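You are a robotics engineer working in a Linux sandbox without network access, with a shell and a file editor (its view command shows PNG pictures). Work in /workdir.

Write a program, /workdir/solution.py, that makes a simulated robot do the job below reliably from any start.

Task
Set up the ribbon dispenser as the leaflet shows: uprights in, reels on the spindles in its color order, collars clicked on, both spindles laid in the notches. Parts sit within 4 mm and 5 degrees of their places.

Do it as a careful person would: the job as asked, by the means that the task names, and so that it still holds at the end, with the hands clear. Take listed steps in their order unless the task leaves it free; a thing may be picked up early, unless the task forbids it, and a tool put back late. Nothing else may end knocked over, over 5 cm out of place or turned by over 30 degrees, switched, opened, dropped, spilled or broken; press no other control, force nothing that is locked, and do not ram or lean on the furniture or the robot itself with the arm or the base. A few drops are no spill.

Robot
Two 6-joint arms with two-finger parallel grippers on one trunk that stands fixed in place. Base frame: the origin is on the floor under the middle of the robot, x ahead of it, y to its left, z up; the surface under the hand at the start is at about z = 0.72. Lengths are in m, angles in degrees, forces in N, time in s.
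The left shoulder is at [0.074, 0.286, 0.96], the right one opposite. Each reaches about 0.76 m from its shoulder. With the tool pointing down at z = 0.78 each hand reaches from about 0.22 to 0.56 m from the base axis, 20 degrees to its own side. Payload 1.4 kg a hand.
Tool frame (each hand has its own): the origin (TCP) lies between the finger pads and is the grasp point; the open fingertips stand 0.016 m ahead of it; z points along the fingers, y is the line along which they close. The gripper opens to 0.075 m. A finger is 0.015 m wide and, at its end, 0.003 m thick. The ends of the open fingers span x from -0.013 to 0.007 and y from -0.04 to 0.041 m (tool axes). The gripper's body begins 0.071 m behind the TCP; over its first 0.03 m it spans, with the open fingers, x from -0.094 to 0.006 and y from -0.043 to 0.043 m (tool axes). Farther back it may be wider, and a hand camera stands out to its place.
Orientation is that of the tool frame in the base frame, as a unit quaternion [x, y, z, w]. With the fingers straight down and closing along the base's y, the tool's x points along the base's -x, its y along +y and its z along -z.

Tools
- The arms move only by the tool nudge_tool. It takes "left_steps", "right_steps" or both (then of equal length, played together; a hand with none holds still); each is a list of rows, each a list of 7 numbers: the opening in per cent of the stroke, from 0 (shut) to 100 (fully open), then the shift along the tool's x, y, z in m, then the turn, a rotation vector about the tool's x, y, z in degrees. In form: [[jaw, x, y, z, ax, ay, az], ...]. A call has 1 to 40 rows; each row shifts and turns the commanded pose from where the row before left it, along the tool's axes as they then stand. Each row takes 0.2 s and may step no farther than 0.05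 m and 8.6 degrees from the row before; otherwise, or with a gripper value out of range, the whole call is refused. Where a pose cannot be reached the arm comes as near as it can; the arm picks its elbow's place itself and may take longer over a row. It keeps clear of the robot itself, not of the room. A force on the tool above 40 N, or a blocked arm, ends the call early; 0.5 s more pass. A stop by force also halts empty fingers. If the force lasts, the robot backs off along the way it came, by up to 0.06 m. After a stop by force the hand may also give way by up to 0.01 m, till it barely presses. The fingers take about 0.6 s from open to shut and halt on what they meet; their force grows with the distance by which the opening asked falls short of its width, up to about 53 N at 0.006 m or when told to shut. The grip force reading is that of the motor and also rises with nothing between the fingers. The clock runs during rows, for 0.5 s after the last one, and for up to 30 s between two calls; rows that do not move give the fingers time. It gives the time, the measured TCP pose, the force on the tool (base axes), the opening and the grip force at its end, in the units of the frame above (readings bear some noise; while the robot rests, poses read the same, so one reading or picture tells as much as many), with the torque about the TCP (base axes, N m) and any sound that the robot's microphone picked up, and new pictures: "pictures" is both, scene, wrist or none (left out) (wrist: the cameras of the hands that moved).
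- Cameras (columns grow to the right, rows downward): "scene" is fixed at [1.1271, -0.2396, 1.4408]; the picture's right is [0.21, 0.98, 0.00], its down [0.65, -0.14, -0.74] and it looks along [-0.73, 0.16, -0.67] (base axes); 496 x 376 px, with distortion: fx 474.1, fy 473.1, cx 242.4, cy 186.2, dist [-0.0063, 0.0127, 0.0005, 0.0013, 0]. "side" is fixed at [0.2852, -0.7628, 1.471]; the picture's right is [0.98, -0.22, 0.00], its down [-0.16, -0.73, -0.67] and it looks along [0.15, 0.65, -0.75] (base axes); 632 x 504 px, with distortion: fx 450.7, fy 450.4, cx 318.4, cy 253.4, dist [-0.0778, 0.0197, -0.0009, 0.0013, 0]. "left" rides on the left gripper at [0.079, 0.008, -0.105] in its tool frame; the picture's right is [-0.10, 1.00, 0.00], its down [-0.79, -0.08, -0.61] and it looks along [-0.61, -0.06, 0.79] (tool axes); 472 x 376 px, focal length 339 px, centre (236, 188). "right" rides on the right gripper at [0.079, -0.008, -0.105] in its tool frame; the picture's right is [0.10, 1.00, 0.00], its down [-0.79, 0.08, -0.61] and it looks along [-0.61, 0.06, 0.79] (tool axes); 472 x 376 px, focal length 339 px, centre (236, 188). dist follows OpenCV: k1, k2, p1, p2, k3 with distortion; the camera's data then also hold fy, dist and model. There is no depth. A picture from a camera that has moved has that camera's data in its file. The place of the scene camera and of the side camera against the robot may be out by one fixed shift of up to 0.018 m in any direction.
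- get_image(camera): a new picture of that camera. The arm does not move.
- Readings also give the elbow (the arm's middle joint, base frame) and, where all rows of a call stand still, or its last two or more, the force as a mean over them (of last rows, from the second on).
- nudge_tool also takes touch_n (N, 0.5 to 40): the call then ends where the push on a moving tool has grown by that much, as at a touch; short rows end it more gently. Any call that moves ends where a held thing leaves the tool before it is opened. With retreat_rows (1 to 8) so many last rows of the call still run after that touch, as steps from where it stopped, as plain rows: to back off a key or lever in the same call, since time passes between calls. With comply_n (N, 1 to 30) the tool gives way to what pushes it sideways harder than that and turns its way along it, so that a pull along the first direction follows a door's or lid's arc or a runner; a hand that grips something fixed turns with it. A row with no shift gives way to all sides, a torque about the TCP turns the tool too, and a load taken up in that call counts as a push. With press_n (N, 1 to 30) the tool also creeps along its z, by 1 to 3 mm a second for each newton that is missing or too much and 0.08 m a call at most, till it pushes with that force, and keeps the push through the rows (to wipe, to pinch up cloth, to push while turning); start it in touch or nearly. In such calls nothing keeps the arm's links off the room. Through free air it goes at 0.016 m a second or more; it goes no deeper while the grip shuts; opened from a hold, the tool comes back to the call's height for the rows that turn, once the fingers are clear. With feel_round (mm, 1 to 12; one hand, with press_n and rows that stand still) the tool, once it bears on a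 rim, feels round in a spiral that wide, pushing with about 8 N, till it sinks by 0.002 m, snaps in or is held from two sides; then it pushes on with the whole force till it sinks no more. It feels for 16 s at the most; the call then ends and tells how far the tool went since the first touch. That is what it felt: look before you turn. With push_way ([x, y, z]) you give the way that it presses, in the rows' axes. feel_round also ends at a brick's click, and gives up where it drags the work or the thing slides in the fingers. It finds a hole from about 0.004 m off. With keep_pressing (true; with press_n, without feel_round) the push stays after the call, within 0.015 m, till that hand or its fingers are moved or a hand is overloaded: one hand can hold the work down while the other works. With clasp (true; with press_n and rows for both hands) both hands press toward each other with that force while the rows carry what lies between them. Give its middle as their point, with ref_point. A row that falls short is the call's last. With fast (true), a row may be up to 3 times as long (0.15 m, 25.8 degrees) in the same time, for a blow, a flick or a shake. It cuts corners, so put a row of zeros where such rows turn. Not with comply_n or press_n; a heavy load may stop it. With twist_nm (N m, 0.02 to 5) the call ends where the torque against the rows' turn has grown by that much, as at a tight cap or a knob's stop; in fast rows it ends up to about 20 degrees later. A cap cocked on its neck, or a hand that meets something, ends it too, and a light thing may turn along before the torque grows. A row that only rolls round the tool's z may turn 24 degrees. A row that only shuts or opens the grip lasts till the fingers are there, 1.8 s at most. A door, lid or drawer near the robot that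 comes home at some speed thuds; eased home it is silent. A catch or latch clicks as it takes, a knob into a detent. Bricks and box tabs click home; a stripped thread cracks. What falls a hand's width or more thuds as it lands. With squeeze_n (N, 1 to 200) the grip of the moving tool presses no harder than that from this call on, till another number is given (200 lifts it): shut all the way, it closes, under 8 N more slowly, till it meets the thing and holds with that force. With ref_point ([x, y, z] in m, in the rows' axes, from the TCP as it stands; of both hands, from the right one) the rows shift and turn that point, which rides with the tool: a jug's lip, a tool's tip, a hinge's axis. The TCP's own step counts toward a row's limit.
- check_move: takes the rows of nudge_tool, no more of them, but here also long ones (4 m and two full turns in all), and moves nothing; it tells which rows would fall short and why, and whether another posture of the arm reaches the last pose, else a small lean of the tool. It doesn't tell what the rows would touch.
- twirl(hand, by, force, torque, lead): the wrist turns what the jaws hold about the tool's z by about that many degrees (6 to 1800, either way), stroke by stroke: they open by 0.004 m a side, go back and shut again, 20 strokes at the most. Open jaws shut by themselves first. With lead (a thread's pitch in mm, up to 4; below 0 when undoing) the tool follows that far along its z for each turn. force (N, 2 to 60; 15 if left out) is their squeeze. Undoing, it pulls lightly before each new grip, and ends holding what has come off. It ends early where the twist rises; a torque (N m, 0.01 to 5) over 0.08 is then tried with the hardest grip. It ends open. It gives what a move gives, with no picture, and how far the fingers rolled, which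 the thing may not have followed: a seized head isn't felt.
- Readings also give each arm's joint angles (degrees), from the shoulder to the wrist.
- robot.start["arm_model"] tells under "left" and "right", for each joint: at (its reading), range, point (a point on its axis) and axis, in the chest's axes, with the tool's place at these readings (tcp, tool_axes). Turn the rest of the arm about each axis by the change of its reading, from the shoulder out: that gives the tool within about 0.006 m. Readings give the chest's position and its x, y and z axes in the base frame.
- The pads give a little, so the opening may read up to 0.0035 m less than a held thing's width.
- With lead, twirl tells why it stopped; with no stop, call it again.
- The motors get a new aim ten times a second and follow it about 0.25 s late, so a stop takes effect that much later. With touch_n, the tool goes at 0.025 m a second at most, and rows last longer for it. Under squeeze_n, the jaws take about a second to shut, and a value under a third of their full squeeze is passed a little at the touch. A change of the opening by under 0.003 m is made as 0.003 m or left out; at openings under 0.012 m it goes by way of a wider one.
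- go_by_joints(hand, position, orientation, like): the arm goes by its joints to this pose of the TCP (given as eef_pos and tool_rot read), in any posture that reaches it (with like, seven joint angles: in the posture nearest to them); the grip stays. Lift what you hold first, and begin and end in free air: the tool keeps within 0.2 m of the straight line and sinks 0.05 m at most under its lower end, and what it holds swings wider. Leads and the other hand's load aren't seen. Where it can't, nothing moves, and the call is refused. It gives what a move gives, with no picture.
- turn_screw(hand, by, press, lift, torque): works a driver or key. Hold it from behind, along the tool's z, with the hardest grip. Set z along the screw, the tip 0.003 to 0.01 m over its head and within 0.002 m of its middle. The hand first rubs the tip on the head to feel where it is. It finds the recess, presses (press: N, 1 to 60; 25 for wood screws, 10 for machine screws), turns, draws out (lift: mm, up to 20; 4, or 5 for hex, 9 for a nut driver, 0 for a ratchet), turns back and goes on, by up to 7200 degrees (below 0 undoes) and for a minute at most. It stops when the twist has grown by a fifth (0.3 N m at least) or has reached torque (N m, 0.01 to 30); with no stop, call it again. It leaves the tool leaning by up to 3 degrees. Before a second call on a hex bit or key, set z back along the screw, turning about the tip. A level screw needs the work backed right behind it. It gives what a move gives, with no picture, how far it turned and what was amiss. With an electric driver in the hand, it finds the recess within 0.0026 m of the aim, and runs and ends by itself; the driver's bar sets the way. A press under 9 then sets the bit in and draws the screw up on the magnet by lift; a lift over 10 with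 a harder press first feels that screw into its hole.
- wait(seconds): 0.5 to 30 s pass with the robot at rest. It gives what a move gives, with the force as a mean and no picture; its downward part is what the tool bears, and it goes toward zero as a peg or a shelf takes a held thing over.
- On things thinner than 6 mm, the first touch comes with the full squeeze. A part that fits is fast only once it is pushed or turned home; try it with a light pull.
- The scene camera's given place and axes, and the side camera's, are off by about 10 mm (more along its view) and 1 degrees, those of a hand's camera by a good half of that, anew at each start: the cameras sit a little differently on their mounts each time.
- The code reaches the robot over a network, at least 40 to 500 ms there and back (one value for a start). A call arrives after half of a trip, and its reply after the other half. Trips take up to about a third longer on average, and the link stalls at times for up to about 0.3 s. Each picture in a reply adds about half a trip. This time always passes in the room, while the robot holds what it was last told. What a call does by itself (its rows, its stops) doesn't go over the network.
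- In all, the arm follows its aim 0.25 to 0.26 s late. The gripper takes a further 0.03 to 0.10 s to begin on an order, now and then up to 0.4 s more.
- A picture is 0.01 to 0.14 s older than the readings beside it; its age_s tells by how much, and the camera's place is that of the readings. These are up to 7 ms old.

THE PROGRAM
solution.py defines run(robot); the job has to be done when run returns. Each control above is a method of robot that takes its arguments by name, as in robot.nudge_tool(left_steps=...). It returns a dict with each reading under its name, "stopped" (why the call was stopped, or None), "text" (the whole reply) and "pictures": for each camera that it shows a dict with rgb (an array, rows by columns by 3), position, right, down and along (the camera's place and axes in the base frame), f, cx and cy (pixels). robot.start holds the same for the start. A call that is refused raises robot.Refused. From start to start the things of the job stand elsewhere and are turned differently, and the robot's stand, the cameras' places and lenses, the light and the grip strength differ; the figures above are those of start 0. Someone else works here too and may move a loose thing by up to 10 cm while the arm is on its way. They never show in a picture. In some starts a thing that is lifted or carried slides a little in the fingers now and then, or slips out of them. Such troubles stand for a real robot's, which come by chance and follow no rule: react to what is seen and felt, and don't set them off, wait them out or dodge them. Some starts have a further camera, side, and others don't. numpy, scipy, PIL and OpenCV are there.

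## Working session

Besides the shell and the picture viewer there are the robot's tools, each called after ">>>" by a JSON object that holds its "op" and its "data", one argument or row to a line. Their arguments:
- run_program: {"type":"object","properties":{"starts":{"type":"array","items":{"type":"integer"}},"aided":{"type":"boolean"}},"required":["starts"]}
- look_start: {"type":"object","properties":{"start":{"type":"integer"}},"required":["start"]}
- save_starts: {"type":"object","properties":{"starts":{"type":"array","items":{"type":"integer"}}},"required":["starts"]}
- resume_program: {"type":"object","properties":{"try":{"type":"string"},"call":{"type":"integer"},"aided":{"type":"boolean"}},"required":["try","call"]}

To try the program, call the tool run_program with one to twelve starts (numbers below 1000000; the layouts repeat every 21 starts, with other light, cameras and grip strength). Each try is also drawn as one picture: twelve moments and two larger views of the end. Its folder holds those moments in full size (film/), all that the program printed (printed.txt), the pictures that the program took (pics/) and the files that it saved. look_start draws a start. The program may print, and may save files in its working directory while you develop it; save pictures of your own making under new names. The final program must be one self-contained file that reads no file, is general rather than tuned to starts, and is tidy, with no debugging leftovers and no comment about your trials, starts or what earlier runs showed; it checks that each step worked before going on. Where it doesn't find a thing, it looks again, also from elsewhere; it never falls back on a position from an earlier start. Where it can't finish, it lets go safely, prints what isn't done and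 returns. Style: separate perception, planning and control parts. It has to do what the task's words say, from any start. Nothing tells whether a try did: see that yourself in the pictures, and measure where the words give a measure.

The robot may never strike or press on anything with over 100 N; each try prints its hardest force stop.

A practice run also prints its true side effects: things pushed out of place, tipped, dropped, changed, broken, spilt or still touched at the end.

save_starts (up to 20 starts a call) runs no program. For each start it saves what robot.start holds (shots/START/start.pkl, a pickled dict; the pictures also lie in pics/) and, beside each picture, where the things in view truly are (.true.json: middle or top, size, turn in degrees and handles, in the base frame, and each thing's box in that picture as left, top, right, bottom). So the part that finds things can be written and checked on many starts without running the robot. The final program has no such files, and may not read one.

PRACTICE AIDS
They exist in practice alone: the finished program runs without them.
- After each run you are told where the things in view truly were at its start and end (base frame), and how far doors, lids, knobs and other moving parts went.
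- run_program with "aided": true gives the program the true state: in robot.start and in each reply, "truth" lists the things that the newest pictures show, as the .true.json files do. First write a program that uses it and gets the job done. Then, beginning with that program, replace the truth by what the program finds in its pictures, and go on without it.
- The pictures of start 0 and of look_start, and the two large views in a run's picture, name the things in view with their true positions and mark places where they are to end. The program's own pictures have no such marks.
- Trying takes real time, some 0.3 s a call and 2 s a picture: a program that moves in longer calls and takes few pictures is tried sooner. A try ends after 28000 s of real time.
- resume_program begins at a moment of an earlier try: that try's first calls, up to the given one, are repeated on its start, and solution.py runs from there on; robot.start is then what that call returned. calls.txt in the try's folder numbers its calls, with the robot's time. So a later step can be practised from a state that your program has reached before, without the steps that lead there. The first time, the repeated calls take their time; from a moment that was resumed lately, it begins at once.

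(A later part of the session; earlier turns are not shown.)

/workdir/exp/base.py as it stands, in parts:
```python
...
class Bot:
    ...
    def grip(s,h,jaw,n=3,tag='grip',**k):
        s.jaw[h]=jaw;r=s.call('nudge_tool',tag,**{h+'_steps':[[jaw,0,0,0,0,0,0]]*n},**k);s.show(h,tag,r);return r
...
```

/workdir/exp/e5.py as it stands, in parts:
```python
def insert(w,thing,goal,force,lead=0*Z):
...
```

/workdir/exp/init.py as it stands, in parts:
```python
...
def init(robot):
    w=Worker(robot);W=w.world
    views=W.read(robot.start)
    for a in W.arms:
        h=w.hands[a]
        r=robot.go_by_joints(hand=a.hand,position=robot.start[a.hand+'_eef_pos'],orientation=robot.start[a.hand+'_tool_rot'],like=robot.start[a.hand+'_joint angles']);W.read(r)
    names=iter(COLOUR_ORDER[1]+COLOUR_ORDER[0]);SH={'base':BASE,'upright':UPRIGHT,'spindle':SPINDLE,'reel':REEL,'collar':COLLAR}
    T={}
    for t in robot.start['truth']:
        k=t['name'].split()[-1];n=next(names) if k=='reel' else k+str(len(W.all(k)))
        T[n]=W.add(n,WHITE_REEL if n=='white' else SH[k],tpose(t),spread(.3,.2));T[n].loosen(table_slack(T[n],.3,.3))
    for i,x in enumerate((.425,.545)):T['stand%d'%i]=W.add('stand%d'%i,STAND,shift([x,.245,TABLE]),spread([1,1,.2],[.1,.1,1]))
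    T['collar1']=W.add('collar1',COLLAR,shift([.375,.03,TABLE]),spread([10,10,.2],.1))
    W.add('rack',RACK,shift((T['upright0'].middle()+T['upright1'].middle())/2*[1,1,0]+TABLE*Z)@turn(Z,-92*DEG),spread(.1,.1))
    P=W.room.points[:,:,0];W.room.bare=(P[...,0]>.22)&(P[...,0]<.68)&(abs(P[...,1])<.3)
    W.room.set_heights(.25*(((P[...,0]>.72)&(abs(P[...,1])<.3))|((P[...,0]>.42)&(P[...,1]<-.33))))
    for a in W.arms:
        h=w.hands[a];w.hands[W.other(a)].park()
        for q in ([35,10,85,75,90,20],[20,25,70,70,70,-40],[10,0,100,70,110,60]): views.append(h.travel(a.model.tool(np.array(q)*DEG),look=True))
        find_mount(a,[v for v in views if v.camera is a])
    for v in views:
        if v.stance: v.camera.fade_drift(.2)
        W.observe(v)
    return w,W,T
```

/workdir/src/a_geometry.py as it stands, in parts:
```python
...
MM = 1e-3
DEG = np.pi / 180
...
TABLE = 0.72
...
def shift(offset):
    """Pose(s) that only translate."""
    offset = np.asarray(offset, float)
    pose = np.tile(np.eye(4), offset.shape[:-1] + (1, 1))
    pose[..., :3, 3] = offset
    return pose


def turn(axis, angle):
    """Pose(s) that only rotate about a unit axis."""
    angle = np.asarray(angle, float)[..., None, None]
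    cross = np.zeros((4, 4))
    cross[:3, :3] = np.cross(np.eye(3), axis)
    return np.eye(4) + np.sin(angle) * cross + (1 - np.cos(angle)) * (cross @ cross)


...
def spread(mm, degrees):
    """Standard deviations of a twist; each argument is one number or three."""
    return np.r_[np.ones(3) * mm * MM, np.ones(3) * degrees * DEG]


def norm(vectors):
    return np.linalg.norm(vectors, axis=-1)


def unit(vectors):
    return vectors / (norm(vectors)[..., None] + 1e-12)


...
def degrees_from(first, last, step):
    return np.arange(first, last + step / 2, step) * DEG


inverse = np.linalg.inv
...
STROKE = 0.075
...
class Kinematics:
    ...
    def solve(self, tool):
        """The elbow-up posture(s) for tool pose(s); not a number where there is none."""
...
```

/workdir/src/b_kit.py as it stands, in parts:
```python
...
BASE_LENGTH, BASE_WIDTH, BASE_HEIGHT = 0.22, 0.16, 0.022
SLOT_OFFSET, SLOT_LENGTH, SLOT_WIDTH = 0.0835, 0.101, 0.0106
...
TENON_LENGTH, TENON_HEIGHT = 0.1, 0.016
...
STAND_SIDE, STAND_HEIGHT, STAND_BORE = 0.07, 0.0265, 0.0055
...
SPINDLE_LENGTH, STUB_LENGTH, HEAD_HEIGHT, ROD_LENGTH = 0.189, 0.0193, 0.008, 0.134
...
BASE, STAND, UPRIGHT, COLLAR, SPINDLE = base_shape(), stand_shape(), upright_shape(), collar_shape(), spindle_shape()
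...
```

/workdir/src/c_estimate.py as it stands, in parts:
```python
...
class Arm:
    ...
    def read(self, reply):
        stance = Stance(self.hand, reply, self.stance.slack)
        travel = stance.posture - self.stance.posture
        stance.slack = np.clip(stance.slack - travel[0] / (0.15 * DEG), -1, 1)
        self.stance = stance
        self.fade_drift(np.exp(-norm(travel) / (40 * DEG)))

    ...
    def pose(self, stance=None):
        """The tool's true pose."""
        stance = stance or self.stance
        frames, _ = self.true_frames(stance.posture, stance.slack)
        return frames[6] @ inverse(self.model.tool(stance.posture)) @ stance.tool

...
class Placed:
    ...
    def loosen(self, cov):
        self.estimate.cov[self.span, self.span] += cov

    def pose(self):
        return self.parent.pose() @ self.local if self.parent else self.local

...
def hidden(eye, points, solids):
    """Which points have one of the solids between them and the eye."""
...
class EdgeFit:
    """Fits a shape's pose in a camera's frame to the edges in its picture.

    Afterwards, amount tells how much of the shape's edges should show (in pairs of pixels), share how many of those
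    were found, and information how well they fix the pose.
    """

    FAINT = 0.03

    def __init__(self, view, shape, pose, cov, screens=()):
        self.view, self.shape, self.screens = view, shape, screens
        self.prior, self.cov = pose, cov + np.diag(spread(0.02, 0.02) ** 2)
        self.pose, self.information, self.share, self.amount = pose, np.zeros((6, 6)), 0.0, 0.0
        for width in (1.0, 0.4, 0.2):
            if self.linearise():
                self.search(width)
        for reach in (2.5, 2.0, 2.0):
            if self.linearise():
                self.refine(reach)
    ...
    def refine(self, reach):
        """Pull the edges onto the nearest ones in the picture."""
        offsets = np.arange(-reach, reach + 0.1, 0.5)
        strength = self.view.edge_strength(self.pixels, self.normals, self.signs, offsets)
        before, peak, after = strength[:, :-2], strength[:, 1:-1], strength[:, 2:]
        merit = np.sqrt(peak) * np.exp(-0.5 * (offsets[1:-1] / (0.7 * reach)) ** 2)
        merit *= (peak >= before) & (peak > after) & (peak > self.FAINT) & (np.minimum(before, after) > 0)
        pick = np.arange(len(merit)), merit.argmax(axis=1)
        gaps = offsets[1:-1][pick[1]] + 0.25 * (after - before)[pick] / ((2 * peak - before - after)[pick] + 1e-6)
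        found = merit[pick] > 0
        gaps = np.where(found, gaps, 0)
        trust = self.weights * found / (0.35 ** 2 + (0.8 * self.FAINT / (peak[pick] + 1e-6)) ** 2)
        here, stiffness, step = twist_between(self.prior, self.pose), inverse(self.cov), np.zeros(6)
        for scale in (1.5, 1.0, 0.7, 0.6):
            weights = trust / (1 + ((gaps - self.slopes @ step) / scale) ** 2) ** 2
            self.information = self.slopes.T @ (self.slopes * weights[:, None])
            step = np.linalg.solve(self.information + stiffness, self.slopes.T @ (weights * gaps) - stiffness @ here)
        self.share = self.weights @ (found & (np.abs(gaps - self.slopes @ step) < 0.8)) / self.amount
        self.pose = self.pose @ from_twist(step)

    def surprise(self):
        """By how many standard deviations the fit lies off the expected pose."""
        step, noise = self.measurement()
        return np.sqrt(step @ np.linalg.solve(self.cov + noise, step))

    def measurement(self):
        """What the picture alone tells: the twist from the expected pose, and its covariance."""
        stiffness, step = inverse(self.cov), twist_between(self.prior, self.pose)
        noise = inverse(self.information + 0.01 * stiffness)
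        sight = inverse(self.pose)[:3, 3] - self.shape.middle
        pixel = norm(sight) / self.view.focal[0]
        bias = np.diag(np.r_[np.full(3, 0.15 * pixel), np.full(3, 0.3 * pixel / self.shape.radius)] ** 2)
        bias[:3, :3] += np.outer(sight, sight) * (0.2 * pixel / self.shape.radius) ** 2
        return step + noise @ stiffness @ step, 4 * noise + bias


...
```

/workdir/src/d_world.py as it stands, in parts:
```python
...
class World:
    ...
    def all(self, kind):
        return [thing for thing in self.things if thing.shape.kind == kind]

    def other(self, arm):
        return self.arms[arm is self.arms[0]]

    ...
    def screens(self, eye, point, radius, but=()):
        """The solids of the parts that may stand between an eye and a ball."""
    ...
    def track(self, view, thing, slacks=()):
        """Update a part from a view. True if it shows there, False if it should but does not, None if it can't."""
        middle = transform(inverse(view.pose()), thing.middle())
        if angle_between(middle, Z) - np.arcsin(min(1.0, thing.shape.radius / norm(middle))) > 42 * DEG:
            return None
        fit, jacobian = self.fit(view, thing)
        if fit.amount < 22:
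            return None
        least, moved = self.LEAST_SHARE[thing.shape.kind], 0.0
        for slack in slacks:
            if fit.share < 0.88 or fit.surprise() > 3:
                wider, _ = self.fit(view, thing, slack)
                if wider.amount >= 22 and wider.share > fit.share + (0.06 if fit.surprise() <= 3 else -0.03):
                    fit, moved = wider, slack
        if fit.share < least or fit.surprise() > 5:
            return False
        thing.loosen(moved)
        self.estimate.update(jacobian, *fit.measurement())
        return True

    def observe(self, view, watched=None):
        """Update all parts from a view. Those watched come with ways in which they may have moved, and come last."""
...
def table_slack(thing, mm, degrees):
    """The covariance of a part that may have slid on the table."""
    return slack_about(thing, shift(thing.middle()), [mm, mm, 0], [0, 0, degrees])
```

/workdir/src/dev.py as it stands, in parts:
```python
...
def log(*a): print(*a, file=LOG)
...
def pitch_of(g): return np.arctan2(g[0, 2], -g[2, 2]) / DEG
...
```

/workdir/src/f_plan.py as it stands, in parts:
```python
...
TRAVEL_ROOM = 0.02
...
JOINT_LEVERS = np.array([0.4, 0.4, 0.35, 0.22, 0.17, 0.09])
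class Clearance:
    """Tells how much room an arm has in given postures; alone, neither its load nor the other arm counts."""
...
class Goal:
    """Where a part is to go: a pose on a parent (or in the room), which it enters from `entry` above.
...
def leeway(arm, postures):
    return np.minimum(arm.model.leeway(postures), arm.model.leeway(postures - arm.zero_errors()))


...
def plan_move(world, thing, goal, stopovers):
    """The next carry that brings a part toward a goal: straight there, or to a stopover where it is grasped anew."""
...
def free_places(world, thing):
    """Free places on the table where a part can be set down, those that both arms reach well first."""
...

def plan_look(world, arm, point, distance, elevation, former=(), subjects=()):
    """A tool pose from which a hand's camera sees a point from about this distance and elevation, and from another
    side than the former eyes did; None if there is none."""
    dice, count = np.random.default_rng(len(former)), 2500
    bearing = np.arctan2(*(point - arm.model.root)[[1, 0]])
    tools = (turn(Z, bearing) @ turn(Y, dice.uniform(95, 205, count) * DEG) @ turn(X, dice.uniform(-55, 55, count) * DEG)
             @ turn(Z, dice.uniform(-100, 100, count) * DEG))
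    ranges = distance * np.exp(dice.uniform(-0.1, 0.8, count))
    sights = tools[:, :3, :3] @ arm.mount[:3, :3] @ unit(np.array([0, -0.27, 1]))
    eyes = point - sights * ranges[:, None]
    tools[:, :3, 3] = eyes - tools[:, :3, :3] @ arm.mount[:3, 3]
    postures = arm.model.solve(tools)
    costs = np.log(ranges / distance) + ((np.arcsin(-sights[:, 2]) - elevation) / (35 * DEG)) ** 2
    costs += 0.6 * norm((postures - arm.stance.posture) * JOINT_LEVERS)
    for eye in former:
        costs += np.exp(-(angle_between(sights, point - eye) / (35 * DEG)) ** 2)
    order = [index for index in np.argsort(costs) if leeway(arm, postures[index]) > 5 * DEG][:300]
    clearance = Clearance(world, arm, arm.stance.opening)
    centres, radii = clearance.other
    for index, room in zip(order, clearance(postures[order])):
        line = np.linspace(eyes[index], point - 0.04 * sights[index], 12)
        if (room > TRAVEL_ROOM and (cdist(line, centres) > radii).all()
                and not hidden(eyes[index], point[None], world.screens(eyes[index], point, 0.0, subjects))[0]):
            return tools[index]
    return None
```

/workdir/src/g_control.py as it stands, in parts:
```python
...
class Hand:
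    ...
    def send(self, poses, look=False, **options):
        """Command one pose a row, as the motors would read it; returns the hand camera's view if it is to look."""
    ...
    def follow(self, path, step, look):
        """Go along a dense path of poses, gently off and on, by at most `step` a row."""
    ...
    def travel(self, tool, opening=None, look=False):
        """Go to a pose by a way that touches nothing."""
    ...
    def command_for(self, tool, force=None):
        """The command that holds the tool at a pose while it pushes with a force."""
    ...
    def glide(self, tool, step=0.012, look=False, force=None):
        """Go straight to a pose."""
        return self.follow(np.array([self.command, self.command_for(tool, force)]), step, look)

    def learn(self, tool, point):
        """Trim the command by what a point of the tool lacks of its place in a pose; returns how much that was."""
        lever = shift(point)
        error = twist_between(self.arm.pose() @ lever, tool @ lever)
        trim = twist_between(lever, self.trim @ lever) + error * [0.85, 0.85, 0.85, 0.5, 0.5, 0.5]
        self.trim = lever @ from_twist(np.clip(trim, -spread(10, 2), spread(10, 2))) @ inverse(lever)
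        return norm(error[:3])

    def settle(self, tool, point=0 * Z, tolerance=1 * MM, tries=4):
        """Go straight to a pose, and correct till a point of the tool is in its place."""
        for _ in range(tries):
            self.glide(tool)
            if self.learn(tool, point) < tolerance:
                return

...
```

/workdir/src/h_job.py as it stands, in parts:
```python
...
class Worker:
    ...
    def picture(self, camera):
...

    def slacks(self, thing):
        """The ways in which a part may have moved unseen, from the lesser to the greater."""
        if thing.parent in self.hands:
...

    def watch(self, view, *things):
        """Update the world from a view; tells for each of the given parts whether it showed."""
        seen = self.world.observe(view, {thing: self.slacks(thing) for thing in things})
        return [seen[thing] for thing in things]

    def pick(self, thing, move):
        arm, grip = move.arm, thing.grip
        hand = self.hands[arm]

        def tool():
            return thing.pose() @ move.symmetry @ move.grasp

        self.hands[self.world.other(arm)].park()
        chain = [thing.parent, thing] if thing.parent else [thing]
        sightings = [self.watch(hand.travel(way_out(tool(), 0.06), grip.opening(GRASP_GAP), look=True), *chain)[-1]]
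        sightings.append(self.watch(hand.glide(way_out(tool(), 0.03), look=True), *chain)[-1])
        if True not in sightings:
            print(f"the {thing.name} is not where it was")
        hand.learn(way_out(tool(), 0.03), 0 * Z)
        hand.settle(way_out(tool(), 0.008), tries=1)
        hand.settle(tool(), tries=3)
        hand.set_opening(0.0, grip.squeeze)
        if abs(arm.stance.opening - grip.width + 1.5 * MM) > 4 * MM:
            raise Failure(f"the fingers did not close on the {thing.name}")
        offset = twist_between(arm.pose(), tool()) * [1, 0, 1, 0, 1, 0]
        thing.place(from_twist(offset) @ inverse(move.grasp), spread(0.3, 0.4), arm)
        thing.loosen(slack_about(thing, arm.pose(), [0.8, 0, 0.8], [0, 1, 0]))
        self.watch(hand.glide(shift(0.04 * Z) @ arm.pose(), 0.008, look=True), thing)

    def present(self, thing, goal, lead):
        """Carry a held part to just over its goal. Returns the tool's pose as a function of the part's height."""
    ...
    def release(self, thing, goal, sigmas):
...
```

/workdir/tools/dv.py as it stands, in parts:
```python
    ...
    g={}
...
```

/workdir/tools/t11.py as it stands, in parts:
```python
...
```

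View /workdir/v/a.jpg

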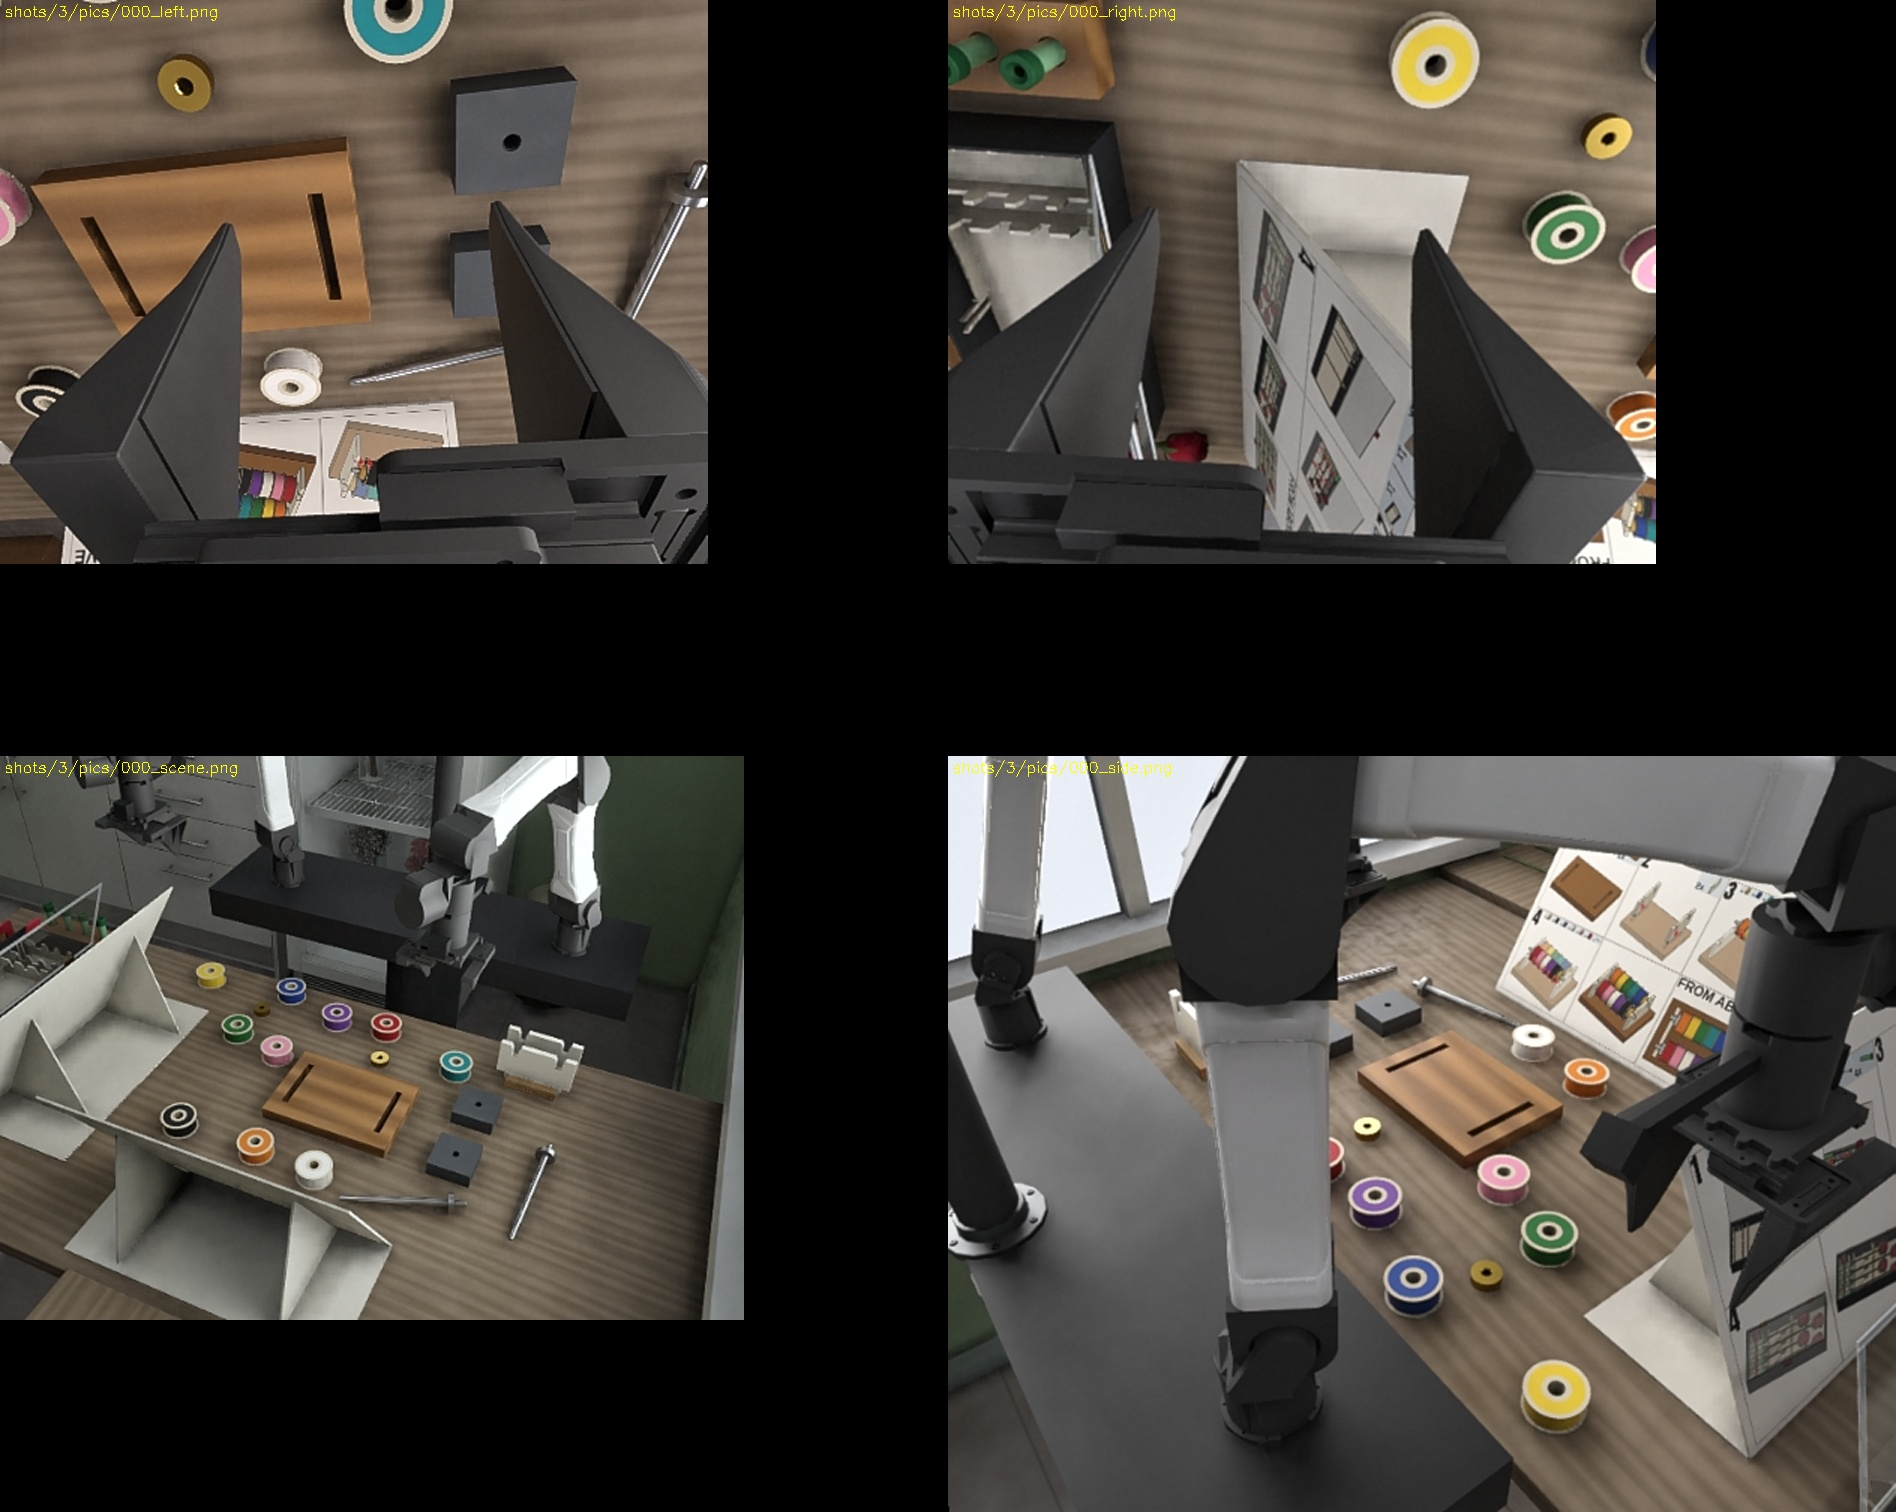

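```bash
cd /workdir && python3 tools/t11.py runs/009_start3 "list(range(10,32))+list(range(62,80))" | cut -c1-190
```

```text
10 r 22 dcmd [ -83.3 -140.    -2.3] err [ 1.2  2.  -1.6] dqc [-10.  -24.8  30.    0.   40.3 100. ] q-qc [ 0.3  0.3  0.  -0.4 -0.2 -0.5] F [1.7 0.8 0.7]
11 r 26 dcmd [ -32.8  551.3 -158.7] err [ 0.4 -0.5  3.4] dqc [ 51.6  60.1 -41.6 -54.4 -41.4 -79. ] q-qc [ 0.1 -0.4 -0.2  0.5  0.6  0.3] F [-0.2 -0.4  0.8]
12 r 6 dcmd [  0.3  15.9 -23. ] err [ 2.2 -0.3  3.8] dqc [ 0.7  6.2 -6.5 -0.1  0.2  0.6] q-qc [-0.1 -0.1 -0.5  0.5  0.2 -0.3] F [-1.9 -3.1  0.3]
13 r 5 dcmd [ -1.4  12.8 -22.3] err [0.5 1.3 4.4] dqc [ 0.7  6.  -6.7  0.6  0.5  0.5] q-qc [ 0.  -0.  -0.9  0.7 -0.  -0.2] F [ -5.5 -13.3   1.2]
14 r 1 dcmd [ 1.3  2.6 -7.4] err [0.2 0.9 2.9] dqc [ 0.   2.1 -2.5  0.6  0.   0.1] q-qc [ 0.   0.  -0.5  0.2 -0.2 -0.2] F [-2.6 -5.   1.1]
15 r 1 dcmd [0.4 0.1 1.2] err [0.7 0.9 3.1] dqc [-0.  -0.  -0.2  0.2  0.1  0.1] q-qc [-0.1 -0.  -0.5  0.3 -0.2 -0.4] F [-0.7 -3.1  0.5]
16 r 2 dcmd [ 0. -0.  0.] err [0.4 1.3 3.4] dqc [ 0. -0.  0. -0.  0.  0.] q-qc [ 0.  -0.  -0.5  0.1 -0.2  0.1] F [-0.1  0.2  1.7]
17 r 9 dcmd [ 0.7 -0.5 40.3] err [ -1.6  -3.5 -13.7] dqc [-0.1 -3.4 -2.4  5.6 -0.1  0.3] q-qc [-0.   1.3 -0.4  0.6 -0.1 -0.3] F [ 0.9  0.6 -1.7]
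18 r 23 dcmd [ 179.1 -366.9  -16.6] err [-2.7  2.2 -4.3] dqc [-28.8 -32.4  60.5 -18.1  42.2  42.3] q-qc [ 0.4  0.8 -0.6  0.9 -0.2 -0.3] F [ 3.   3.4 -0.5]
19 r 5 dcmd [  4.6  -0.9 -17.4] err [ 3.2  4.6 11.3] dqc [-0.6  3.6 -2.8  1.1 -0.9 -0.5] q-qc [ 0.5 -1.1 -0.2 -0.3  0.7  0. ] F [-6.2 -4.   4.8]
20 r 4 dcmd [ -5.3  -4.6 -13.4] err [11.   9.8 23.3] dqc [-0.   0.8  2.  -2.2  0.2 -0.3] q-qc [ 0.5 -1.8 -1.2 -0.4  0.6  0.3] F [-4.  -0.9  7.7]
21 r 1 dcmd [ 2.9 -4.8 -4.1] err [13.1 14.3 27.8] dqc [-0.8  1.1 -1.6  1.7 -0.5 -0.6] q-qc [ 0.8 -2.1 -1.3 -1.   0.6  0.3] F [1.4 4.8 5.4]
22 r 1 dcmd [ 1.2  0.5 -1.1] err [14.8 14.1 28.3] dqc [ 0.2  0.6 -0.9  0.7  0.5 -0.1] q-qc [ 0.6 -2.2 -1.1 -1.8  0.6  0.2] F [-2.4  0.5  5.8]
23 r 1 dcmd [-0.5  0.4  0.6] err [17.3 14.1 27.7] dqc [ 0.2  0.  -0.2  0.4  0.4 -0.1] q-qc [ 0.4 -1.9 -1.4 -2.2  0.5  0.3] F [-1.3 -1.   5.2]
24 r 5 dcmd [-1.5  0.4 -7.4] err [21.  14.3 34. ] dqc [ 0.2  0.9  0.4 -1.1  0.3 -0.1] q-qc [ 0.3 -2.5 -1.3 -2.5  0.7  0.2] F [-4.6 -2.2  6.7]
25 r 13 dcmd [0.7 0.7 0. ] err [21.  13.8 33.8] dqc [ 0.   0.1 -0.3  0.1 -0.  -0.1] q-qc [ 0.3 -2.5 -1.2 -2.8  0.9  0.3] F [-4.4 -2.   6. ]
26 r 13 dcmd [1. 0. 0.] err [22.3 14.4 33.5] dqc [-0.1  0.1 -0.3  0.1 -0.  -0.1] q-qc [ 0.4 -2.3 -1.2 -3.2  1.3  0.2] F [-2.8 -1.   5.4]
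27 r 13 dcmd [1. 0. 0.] err [21.7 14.3 33.4] dqc [-0.1  0.1 -0.3  0.1 -0.  -0.1] q-qc [ 0.4 -2.4 -1.  -3.5  1.3  0.2] F [-3.4 -1.4  6.2]
28 r 13 dcmd [1. 0. 0.] err [21.4 14.2 33.5] dqc [-0.1  0.1 -0.3  0.1 -0.  -0.1] q-qc [ 0.4 -2.4 -1.3 -3.1  1.1  0.3] F [-3.8 -1.4  6.5]
29 r 5 dcmd [ -3.7  -0.6 -10.1] err [26.3 15.4 42.2] dqc [ 0.2  0.8  1.3 -2.   0.2  0.3] q-qc [ 0.3 -3.1 -1.7 -2.9  1.3  0. ] F [-7.3 -3.4  8.9]
30 r 8 dcmd [-11.6  -4.9 -16.6] err [38.2 21.6 57.5] dqc [ 0.1  1.4  0.8  0.5 -0.5  0. ] q-qc [ 0.5 -4.2 -2.4 -4.3  2.6 -0.2] F [-4.  -2.4 10.7]
31 r 8 dcmd [-12.4  -4.6 -16. ] err [50.6 27.  71.9] dqc [ 0.2  1.4  0.8  0.5 -0.5  0. ] q-qc [ 0.6 -5.3 -2.6 -6.3  3.9 -0.4] F [-4.1  0.1 14.1]
62 l 1 dcmd [ 0.5 -0.6 -0.6] err [-1.8  0.9  3.1] dqc [ 0.1  0.5 -0.8  0.4  0.   0.1] q-qc [-0.1 -1.2  1.7 -0.5  0.1 -0.2] F [-3.1 -0.6 -0.3]
63 l 1 dcmd [ 0.7 -1.6  0.4] err [-1.   1.4  1.8] dqc [ 0.2  0.2 -0.6  0.3  0.   0.1] q-qc [-0.1 -0.6  1.  -0.4  0.1 -0.2] F [-2.9  0.3  1.3]
64 l 2 dcmd [0. 0. 0.] err [-1.   2.   1.3] dqc [ 0. -0.  0.  0.  0.  0.] q-qc [-0.2 -1.   1.8 -1.   0.3 -0.2] F [ 0.2 -0.3  1. ]
65 l 8 dcmd [ 0.5 -0.4 39.3] err [-2.7  1.4 -8.3] dqc [ 0.2 -2.9 -3.1  5.8  0.4 -0. ] q-qc [-0.2  0.8  0.5 -0.5 -0.1 -0.1] F [ 2.4  1.4 -1.2]
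66 l 19 dcmd [-214.5 -261.1   -6. ] err [-0.8 -1.3  2.3] dqc [ 42.2 -39.1  76.3 -39.    1.5  16.6] q-qc [ 0.3 -0.3 -0.1  0.5  0.2  0.3] F [-0.2  0.   0.9]
67 l 4 dcmd [  1.1   1.4 -23.8] err [ 3.3 -4.9  5.2] dqc [-0.2  3.4  1.1 -4.7  0.2 -0.2] q-qc [ 0.2 -0.8 -0.2 -0.2 -0.   0.3] F [ 0.9 -0.5  2.5]
68 l 6 dcmd [ -1.9   5.8 -11.4] err [ 6.3 -9.  10. ] dqc [-0.6  1.5  0.9 -1.8 -0.  -0.4] q-qc [ 0.5 -1.5 -0.6  0.2 -0.2  0.1] F [-2.7  1.3  6.8]
69 l 2 dcmd [0. 0. 0.] err [ 1.2 -4.1  4.2] dqc [0. 0. 0. 0. 0. 0.] q-qc [ 0.3 -0.7 -0.1  0.1 -0.2  0.1] F [-1.5 -0.4  1.5]
70 l 8 dcmd [-5.8  3.4 59.6] err [-2.4 -0.7 -2.8] dqc [-0.  -9.9 -0.3 10.2 -0.2 -0.2] q-qc [ 0.3  0.5  0.   0.1 -0.   0.3] F [ 0.   0.1 -0.7]
71 l 17 dcmd [  9.6 241.8 309.5] err [ 0.9 -1.  -1.6] dqc [-46.3 -38.3 -26.   40.   -0.7  -5.2] q-qc [ 0.3  0.1  0.3 -0.4  0.2  0.2] F [ 4.3 -0.3  4.3]
72 r 23 dcmd [  21.1  434.9 -301.6] err [ 1.9 -1.6  3.6] dqc [ 53.7  75.9 -38.6  -1.4 -14.8  70.8] q-qc [-0.1 -0.5 -0.   0.3  0.5 -0.2] F [-2.  -1.6  0.2]
73 r 6 dcmd [ -5.4   3.3 -29.2] err [ 0.8 -2.1  2.9] dqc [ 0.7  2.   2.9 -4.8  0.   0.6] q-qc [-0.1 -0.5  0.2  0.3  0.4 -0.1] F [-4.3 -4.3  0.6]
74 r 5 dcmd [ -3.8   4.9 -24.4] err [ 0.9 -0.2  2.8] dqc [ 0.7  3.5 -1.1 -2.1 -0.1 -0.5] q-qc [-0.  -0.1 -0.5  0.7  0.2 -0.1] F [-5.2 -3.8  1.3]
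75 r 1 dcmd [-1.2 -1.1 -8.1] err [1.4 1.1 4.8] dqc [-0.   0.2  1.5 -1.8 -0.   0.2] q-qc [ 0.1  0.2 -1.5  1.4  0.2  0.1] F [-2.  -3.6 -1.9]
76 r 1 dcmd [-0.4 -1.4 -1.7] err [2.  1.2 4. ] dqc [-0.1 -0.3  1.  -0.7 -0.   0.1] q-qc [ 0.1  0.6 -2.1  1.8  0.2 -0.1] F [-0.5 -0.6  1.2]
77 r 2 dcmd [0. 0. 0.] err [1.7 1.2 3. ] dqc [0. 0. 0. 0. 0. 0.] q-qc [ 0.1  0.5 -1.8  1.4  0.2 -0.1] F [1.6 1.6 0.3]
78 r 8 dcmd [ 0.4 -0.7 39. ] err [-0.5 -0.8 -6.4] dqc [-0.1 -4.2 -0.8  5.   0.1 -0. ] q-qc [ 0.   1.4 -1.2  0.6  0.2 -0.1] F [-0.2 -0.2 -0.6]
79 r 28 dcmd [ 82.5 165.7  90.7] err [-2.5 -0.4 -2.4] dqc [  11.6  -11.2   37.4 -114.4    9.   -71.8] q-qc [ 0.3 -0.2  0.1  1.   0.3  0.3] F [-1.1  0.   0.3]
```

```bash
cd /workdir && python3 - <<'E'
import re
def sub(f,a,b):
    s=open(f).read();assert s.count(a)==1,(f,a,s.count(a));open(f,'w').write(s.replace(a,b))
sub('src/c_estimate.py','''        sight = inverse(self.pose)[:3, 3] - self.shape.middle
        pixel = norm(sight) / self.view.focal[0]
        bias = np.diag(np.r_[np.full(3, 0.15 * pixel), np.full(3, 0.3 * pixel / self.shape.radius)] ** 2)
        bias[:3, :3] += np.outer(sight, sight) * (0.2 * pixel / self.shape.radius) ** 2
        return step + noise @ stiffness @ step, 4 * noise + bias
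''','''        bias = self.GLOSSY_BIAS if self.shape is SPINDLE else self.BIAS
        return step + noise @ stiffness @ step, (4 + self.amount * (bias / self.SCATTER) ** 2) * noise
''')
sub('src/c_estimate.py','''    FAINT = 0.03
''','''    FAINT = 0.03
    # By how many pixels edges are found off their places: one by one, all together, and all together on chrome.
    SCATTER, BIAS, GLOSSY_BIAS = 0.35, 0.14, 0.3
''')
sub('src/c_estimate.py','(0.35 ** 2 + (0.8','(self.SCATTER ** 2 + (0.8')
sub('src/d_world.py','''            if fit.share < 0.88 or fit.surprise() > 3:
                wider, _ = self.fit(view, thing, slack)
                if wider.amount >= 22 and wider.share > fit.share + (0.06 if fit.surprise() <= 3 else -0.03):
                    fit, moved = wider, slack
        if fit.share < least or fit.surprise() > 5:''','''            expected = fit.surprise() < 4
            if fit.share < 0.85 or not expected:
                wider, _ = self.fit(view, thing, slack)
                if wider.amount >= 22 and wider.share > fit.share + (0.1 if expected else -0.02):
                    fit, moved = wider, slack
        if fit.share < least or fit.surprise() > 6:''')
s=open('src/f_plan.py').read()
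a=s.index('def plan_look');
s=s[:a]+'''def plan_look(world, arm, point, distance, elevation, across=0 * Z, subjects=()):
    """A tool pose from which a hand's camera sees a point from about this distance and elevation, and at right angles
    to the direction `across`; None if there is none."""
    dice, count = np.random.default_rng(0), 4000
    bearing = np.arctan2(*(point - arm.model.root)[[1, 0]])
    tools = (turn(Z, bearing) @ turn(Y, dice.uniform(95, 205, count) * DEG) @ turn(X, dice.uniform(-65, 65, count) * DEG)
             @ turn(Z, dice.uniform(-110, 110, count) * DEG))
    ranges = distance * np.exp(dice.uniform(-0.1, 0.9, count))
    sights = tools[:, :3, :3] @ arm.mount[:3, :3] @ unit(np.array([0, -0.27, 1]))
    eyes = point - sights * ranges[:, None]
    tools[:, :3, 3] = eyes - tools[:, :3, :3] @ arm.mount[:3, 3]
    postures = arm.model.solve(tools)
    costs = np.abs(np.log(ranges / distance)) + ((np.arcsin(-sights[:, 2]) - elevation) / (35 * DEG)) ** 2
    costs += 2 * (sights @ across) ** 2 + 0.3 * norm((postures - arm.stance.posture) * JOINT_LEVERS)
    order = np.argsort(np.where(leeway(arm, postures) > 5 * DEG, costs, np.inf))[:300]
    clearance = Clearance(world, arm, STROKE)
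    centres, radii = clearance.other
    for index in order[leeway(arm, postures[order]) > 5 * DEG]:
        line = np.linspace(eyes[index], point - 0.06 * sights[index], 12)
        if (clearance(postures[[index]])[0] > TRAVEL_ROOM and (cdist(line, centres) > radii).all()
                and not hidden(eyes[index], point[None], world.screens(eyes[index], point, 0.0, subjects))[0]):
            return tools[index]
    return None


'''
open('src/f_plan.py','w').write(s)
sub('src/g_control.py','[0.85, 0.85, 0.85, 0.5, 0.5, 0.5]','[0.7, 0.7, 0.7, 0.5, 0.5, 0.5]')
sub('exp/init.py','[.375,.03,TABLE]','[.375,.06,TABLE]')
E
cat > tools/sub.py <<'E'
def sub(f,a,b):
    s=open(f).read();assert s.count(a)==1,(f,a,s.count(a));open(f,'w').write(s.replace(a,b))
def between(f,a,b,new):
    s=open(f).read();assert s.count(a)==1,(f,a,s.count(a));i=s.index(a);j=s.index(b,i+1) if b else len(s);open(f,'w').write(s[:i]+new+s[j:])
E
cat > exp/e6.py <<'E'
def aside(w,thing,goal,chain):
    arm=thing.parent;helper=w.world.other(arm)
    t=plan_look(w.world,helper,goal.pose()[:3,3]+(goal.entry+.03)*Z,.24,30*DEG,unit(np.cross(arm.pose()[:3,1],Z)),chain)
    log('  LOOK eye',(t@helper.mount)[:3,3]*1e3)
    w.watch(w.hands[helper].travel(t,STROKE,look=True),*chain)
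def trials(w,thing,goal,offs,force):
    arm=thing.parent;hand=w.hands[arm];helper=w.world.other(arm)
    tool,chain=w.present(thing,goal,0*Z)
    point=lambda:thing.local[:3,3]
    height=lambda:(thing.pose()-goal.pose())[:3,3]*1e3-goal.entry*1e3*Z
    aside(w,thing,goal,chain)
    for k,(off,how) in enumerate(offs):
        o=shift(np.r_[off,0]*MM)
        w.watch(hand.glide(o@tool(goal.entry+.010),look=True),*chain[:-1]);w.watch(w.picture(helper.hand),*chain);hand.learn(o@tool(goal.entry+.010),point())
        hand.settle(o@tool(goal.entry+.004),point(),.7*MM,4)
        hand.glide(o@tool(goal.entry-.002),.003);log('  TRIAL',off,how,'down',height())
        if how=='own':
            hand.glide(o@tool(goal.entry-.002),.003,force=-2*Z);log('  TRIAL push',height())
            for r in (2,3,4,5,6):
                if height()[2]<-3.5:break
                hand.send([hand.command_for(shift(r*MM*turn(Z,a)[:3,0])@o@tool(goal.entry-.002),-2*Z) for a in degrees_from(0,720,30)]);log('  TRIAL ring',r,height())
        else:
            try:hand.send([hand.command]*3,press_n=6,feel_round=4,push_way=(-hand.command[2,:3]).tolist())
            except Stopped:pass
            log('  TRIAL feel',height());hand.command=arm.stance.tool
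            hand.follow(np.array([hand.command,shift(.03*Z)@hand.command]),.008,False)
            r=w.robot.go_by_joints(hand=arm.hand,position=list(arm.stance.tool[:3,3]),orientation=list(Rotation.from_matrix(arm.stance.tool[:3,:3]).as_quat()),like=list(np.insert(arm.stance.posture/DEG,2,0)));hand.command=arm.stance.tool;w.world.read(r);hand.trim=np.eye(4)
        if k<len(offs)-1:hand.glide(tool(goal.entry+.015),.006)
    for f in force:hand.glide(tool(0),.006,force=-f*Z);log('  HEIGHT f',f,height())
    hand.glide(tool(0),.012)
    w.watch(w.release(thing,goal,spread(.5,.5)),*chain);w.watch(w.picture(helper.hand),*chain)
def fetch(w,thing,goal):
    for _ in range(3):
        m=plan_move(w.world,thing,goal,free_places(w.world,thing));w.pick(thing,m)
        if m.goal is goal:return
        tool,ch=w.present(thing,m.goal,0*Z);h=w.hands[m.arm];h.settle(tool(.006),tries=1);h.glide(tool(-.001),.004)
        v=w.release(thing,m.goal,spread(.2,.2));thing.loosen(table_slack(thing,2,2));w.watch(v,thing)
def main(robot):
    w,W,T=init(robot);base=T['base0']
    O=[((0,0),'own'),((2,0),'own'),((0,2),'own'),((-2,-2),'own'),((2,0),'feel'),((0,2),'feel'),((-2,-2),'feel'),((0,0),'own')]
    for u,s in ((T['upright1'],1),(T['upright0'],-1)):
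        g=Goal(base,shift([s*SLOT_OFFSET,0,BASE_HEIGHT-TENON_HEIGHT])@turn(Z,np.pi/2),TENON_HEIGHT,liking=[-(pitch_of(x)/50)**2 for x in u.grip.grasps])
        fetch(w,u,g);trials(w,u,g,O if s==1 else O[:1],(5,10,15))
    sp=T['spindle0'];st=T['stand0'];g=Goal(st,shift((STAND_HEIGHT-STUB_LENGTH)*Z),STUB_LENGTH)
    fetch(w,sp,g);trials(w,sp,g,[((x*1.5,y*1.5),h) for (x,y),h in O],(3,))
E
python3 - <<'E'
import sys;sys.path.insert(0,'tools')
from sub import *
sub('src/h_job.py','''        self.watch(hand.glide(shift(0.04 * Z) @ arm.pose(), 0.008, look=True), thing)''','''        self.watch(hand.glide(shift(0.04 * Z) @ arm.pose(), 0.008, look=True), thing)''')
sub('src/h_job.py','''        seen = self.world.observe(view, {thing: self.slacks(thing) for thing in things})
        return [seen[thing] for thing in things]''','''        edgewise = [thing for thing in things if thing.parent is view.camera and thing.shape in (UPRIGHT, SPINDLE)]
        seen = self.world.observe(view, {thing: self.slacks(thing) for thing in things if thing not in edgewise})
        return [seen.get(thing) for thing in things]''')
sub('src/h_job.py','''[0.8, 0, 0.8], [0, 1, 0]''','''[1.2, 0, 1.2], [0, 1.5, 0]''')
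E
./build.sh exp/init.py exp/e6.py && time python3 tools/fake.py runs/009_start3 9 && grep -E "PLAN|LOOK|END|Error|Fail" /tmp/fk/dev.txt
```

```text
1478 solution.py
the upright1 is not where it was
the upright0 is not where it was
the spindle0 is not where it was
the spindle0 is not where it was
  PLAN upright1 at [321. 313. 765.] -0.60 0.2s left pitch 30 h60 direct
  LOOK eye [ 380.9 -294.7  911.9]
  PLAN upright0 at [277. 314. 765.] -0.14 0.0s left pitch 10 h60 direct
  LOOK eye [ 492.3 -120.   908.5]
  PLAN spindle0 at [552.8 369.  731. ] -0.85 1.2s left pitch 100 h84 [273.  181.4 738. ]
  PLAN spindle0 at [320.  100.  730.9] -0.25 0.2s right pitch 80 h117 direct
  LOOK eye [260.6 354.2 908. ]
END calls 182 real 20 in calls 0
real	0m20.166s
user	0m19.979s
sys	0m0.164s
```

>>> {"op": "run_program", "data": {
  "starts": [3],
  "aided": true
}}

```text
start 3: the program ran to its end; ended at 639 s after 251 calls; force stops 0; side effects: none; picture: runs/010_start3/film.png
truly, at the start (base frame, m): ribbon dispenser base middle [0.5, 0.03, 0.731], turned -90.0 degrees; notched upright middle [0.277, 0.314, 0.765], turned -92.0 degrees; notched upright middle [0.321, 0.313, 0.765], turned -92.0 degrees; ribbon spindle middle [0.553, 0.369, 0.731], turned 87.0 degrees; satin reel middle [0.289, 0.024, 0.733], turned -151.0 degrees; satin reel middle [0.435, -0.131, 0.733], turned 175.0 degrees; satin reel middle [0.656, 0.055, 0.733], turned -73.0 degrees; satin reel middle [0.299, -0.074, 0.733], turned -17.0 degrees; satin reel middle [0.654, -0.192, 0.733], turned 176.0 degrees; ribbon spindle middle [0.653, 0.198, 0.731], turned 17.0 degrees; satin reel middle [0.651, -0.051, 0.733], turned 142.0 degrees; satin reel middle [0.284, -0.367,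 0.733], turned 157.0 degrees; satin reel middle [0.41, -0.228, 0.733], turned -19.0 degrees; satin reel middle [0.339, 0.178, 0.733], turned 173.0 degrees; satin reel middle [0.262, -0.192, 0.733], turned -111.0 degrees; spindle collar middle [0.331, -0.221, 0.726], turned -101.0 degrees
truly, at the end (base frame, m): ribbon dispenser base middle [0.496, 0.029, 0.731], turned -90.0 degrees; notched upright middle [0.497, 0.113, 0.765], turned 180.0 degrees; notched upright middle [0.496, -0.054, 0.765], turned 179.0 degrees; ribbon spindle middle [0.414, 0.23, 0.822], turned 163.0 degrees; satin reel middle [0.289, 0.024, 0.733], turned -151.0 degrees; satin reel middle [0.435, -0.131, 0.733], turned 175.0 degrees; satin reel middle [0.656, 0.055, 0.733], turned -73.0 degrees; satin reel middle [0.299, -0.074, 0.733], turned -17.0 degrees; satin reel middle [0.654, -0.192, 0.733], turned 176.0 degrees; ribbon spindle middle [0.653, 0.198, 0.731], turned 17.0 degrees; satin reel middle [0.651, -0.051, 0.733], turned 142.0 degrees; satin reel middle [0.284, -0.367, 0.733], turned 157.0 degrees; satin reel middle [0.41, -0.228, 0.733], turned -19.0 degrees; satin reel middle [0.339, 0.178, 0.733], turned 173.0 degrees; satin reel middle [0.262, -0.192, 0.733], turned -111.0 degrees; spindle collar middle [0.331, -0.221, 0.726], turned -101.0 degrees
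the spindle0 is not where it was
```

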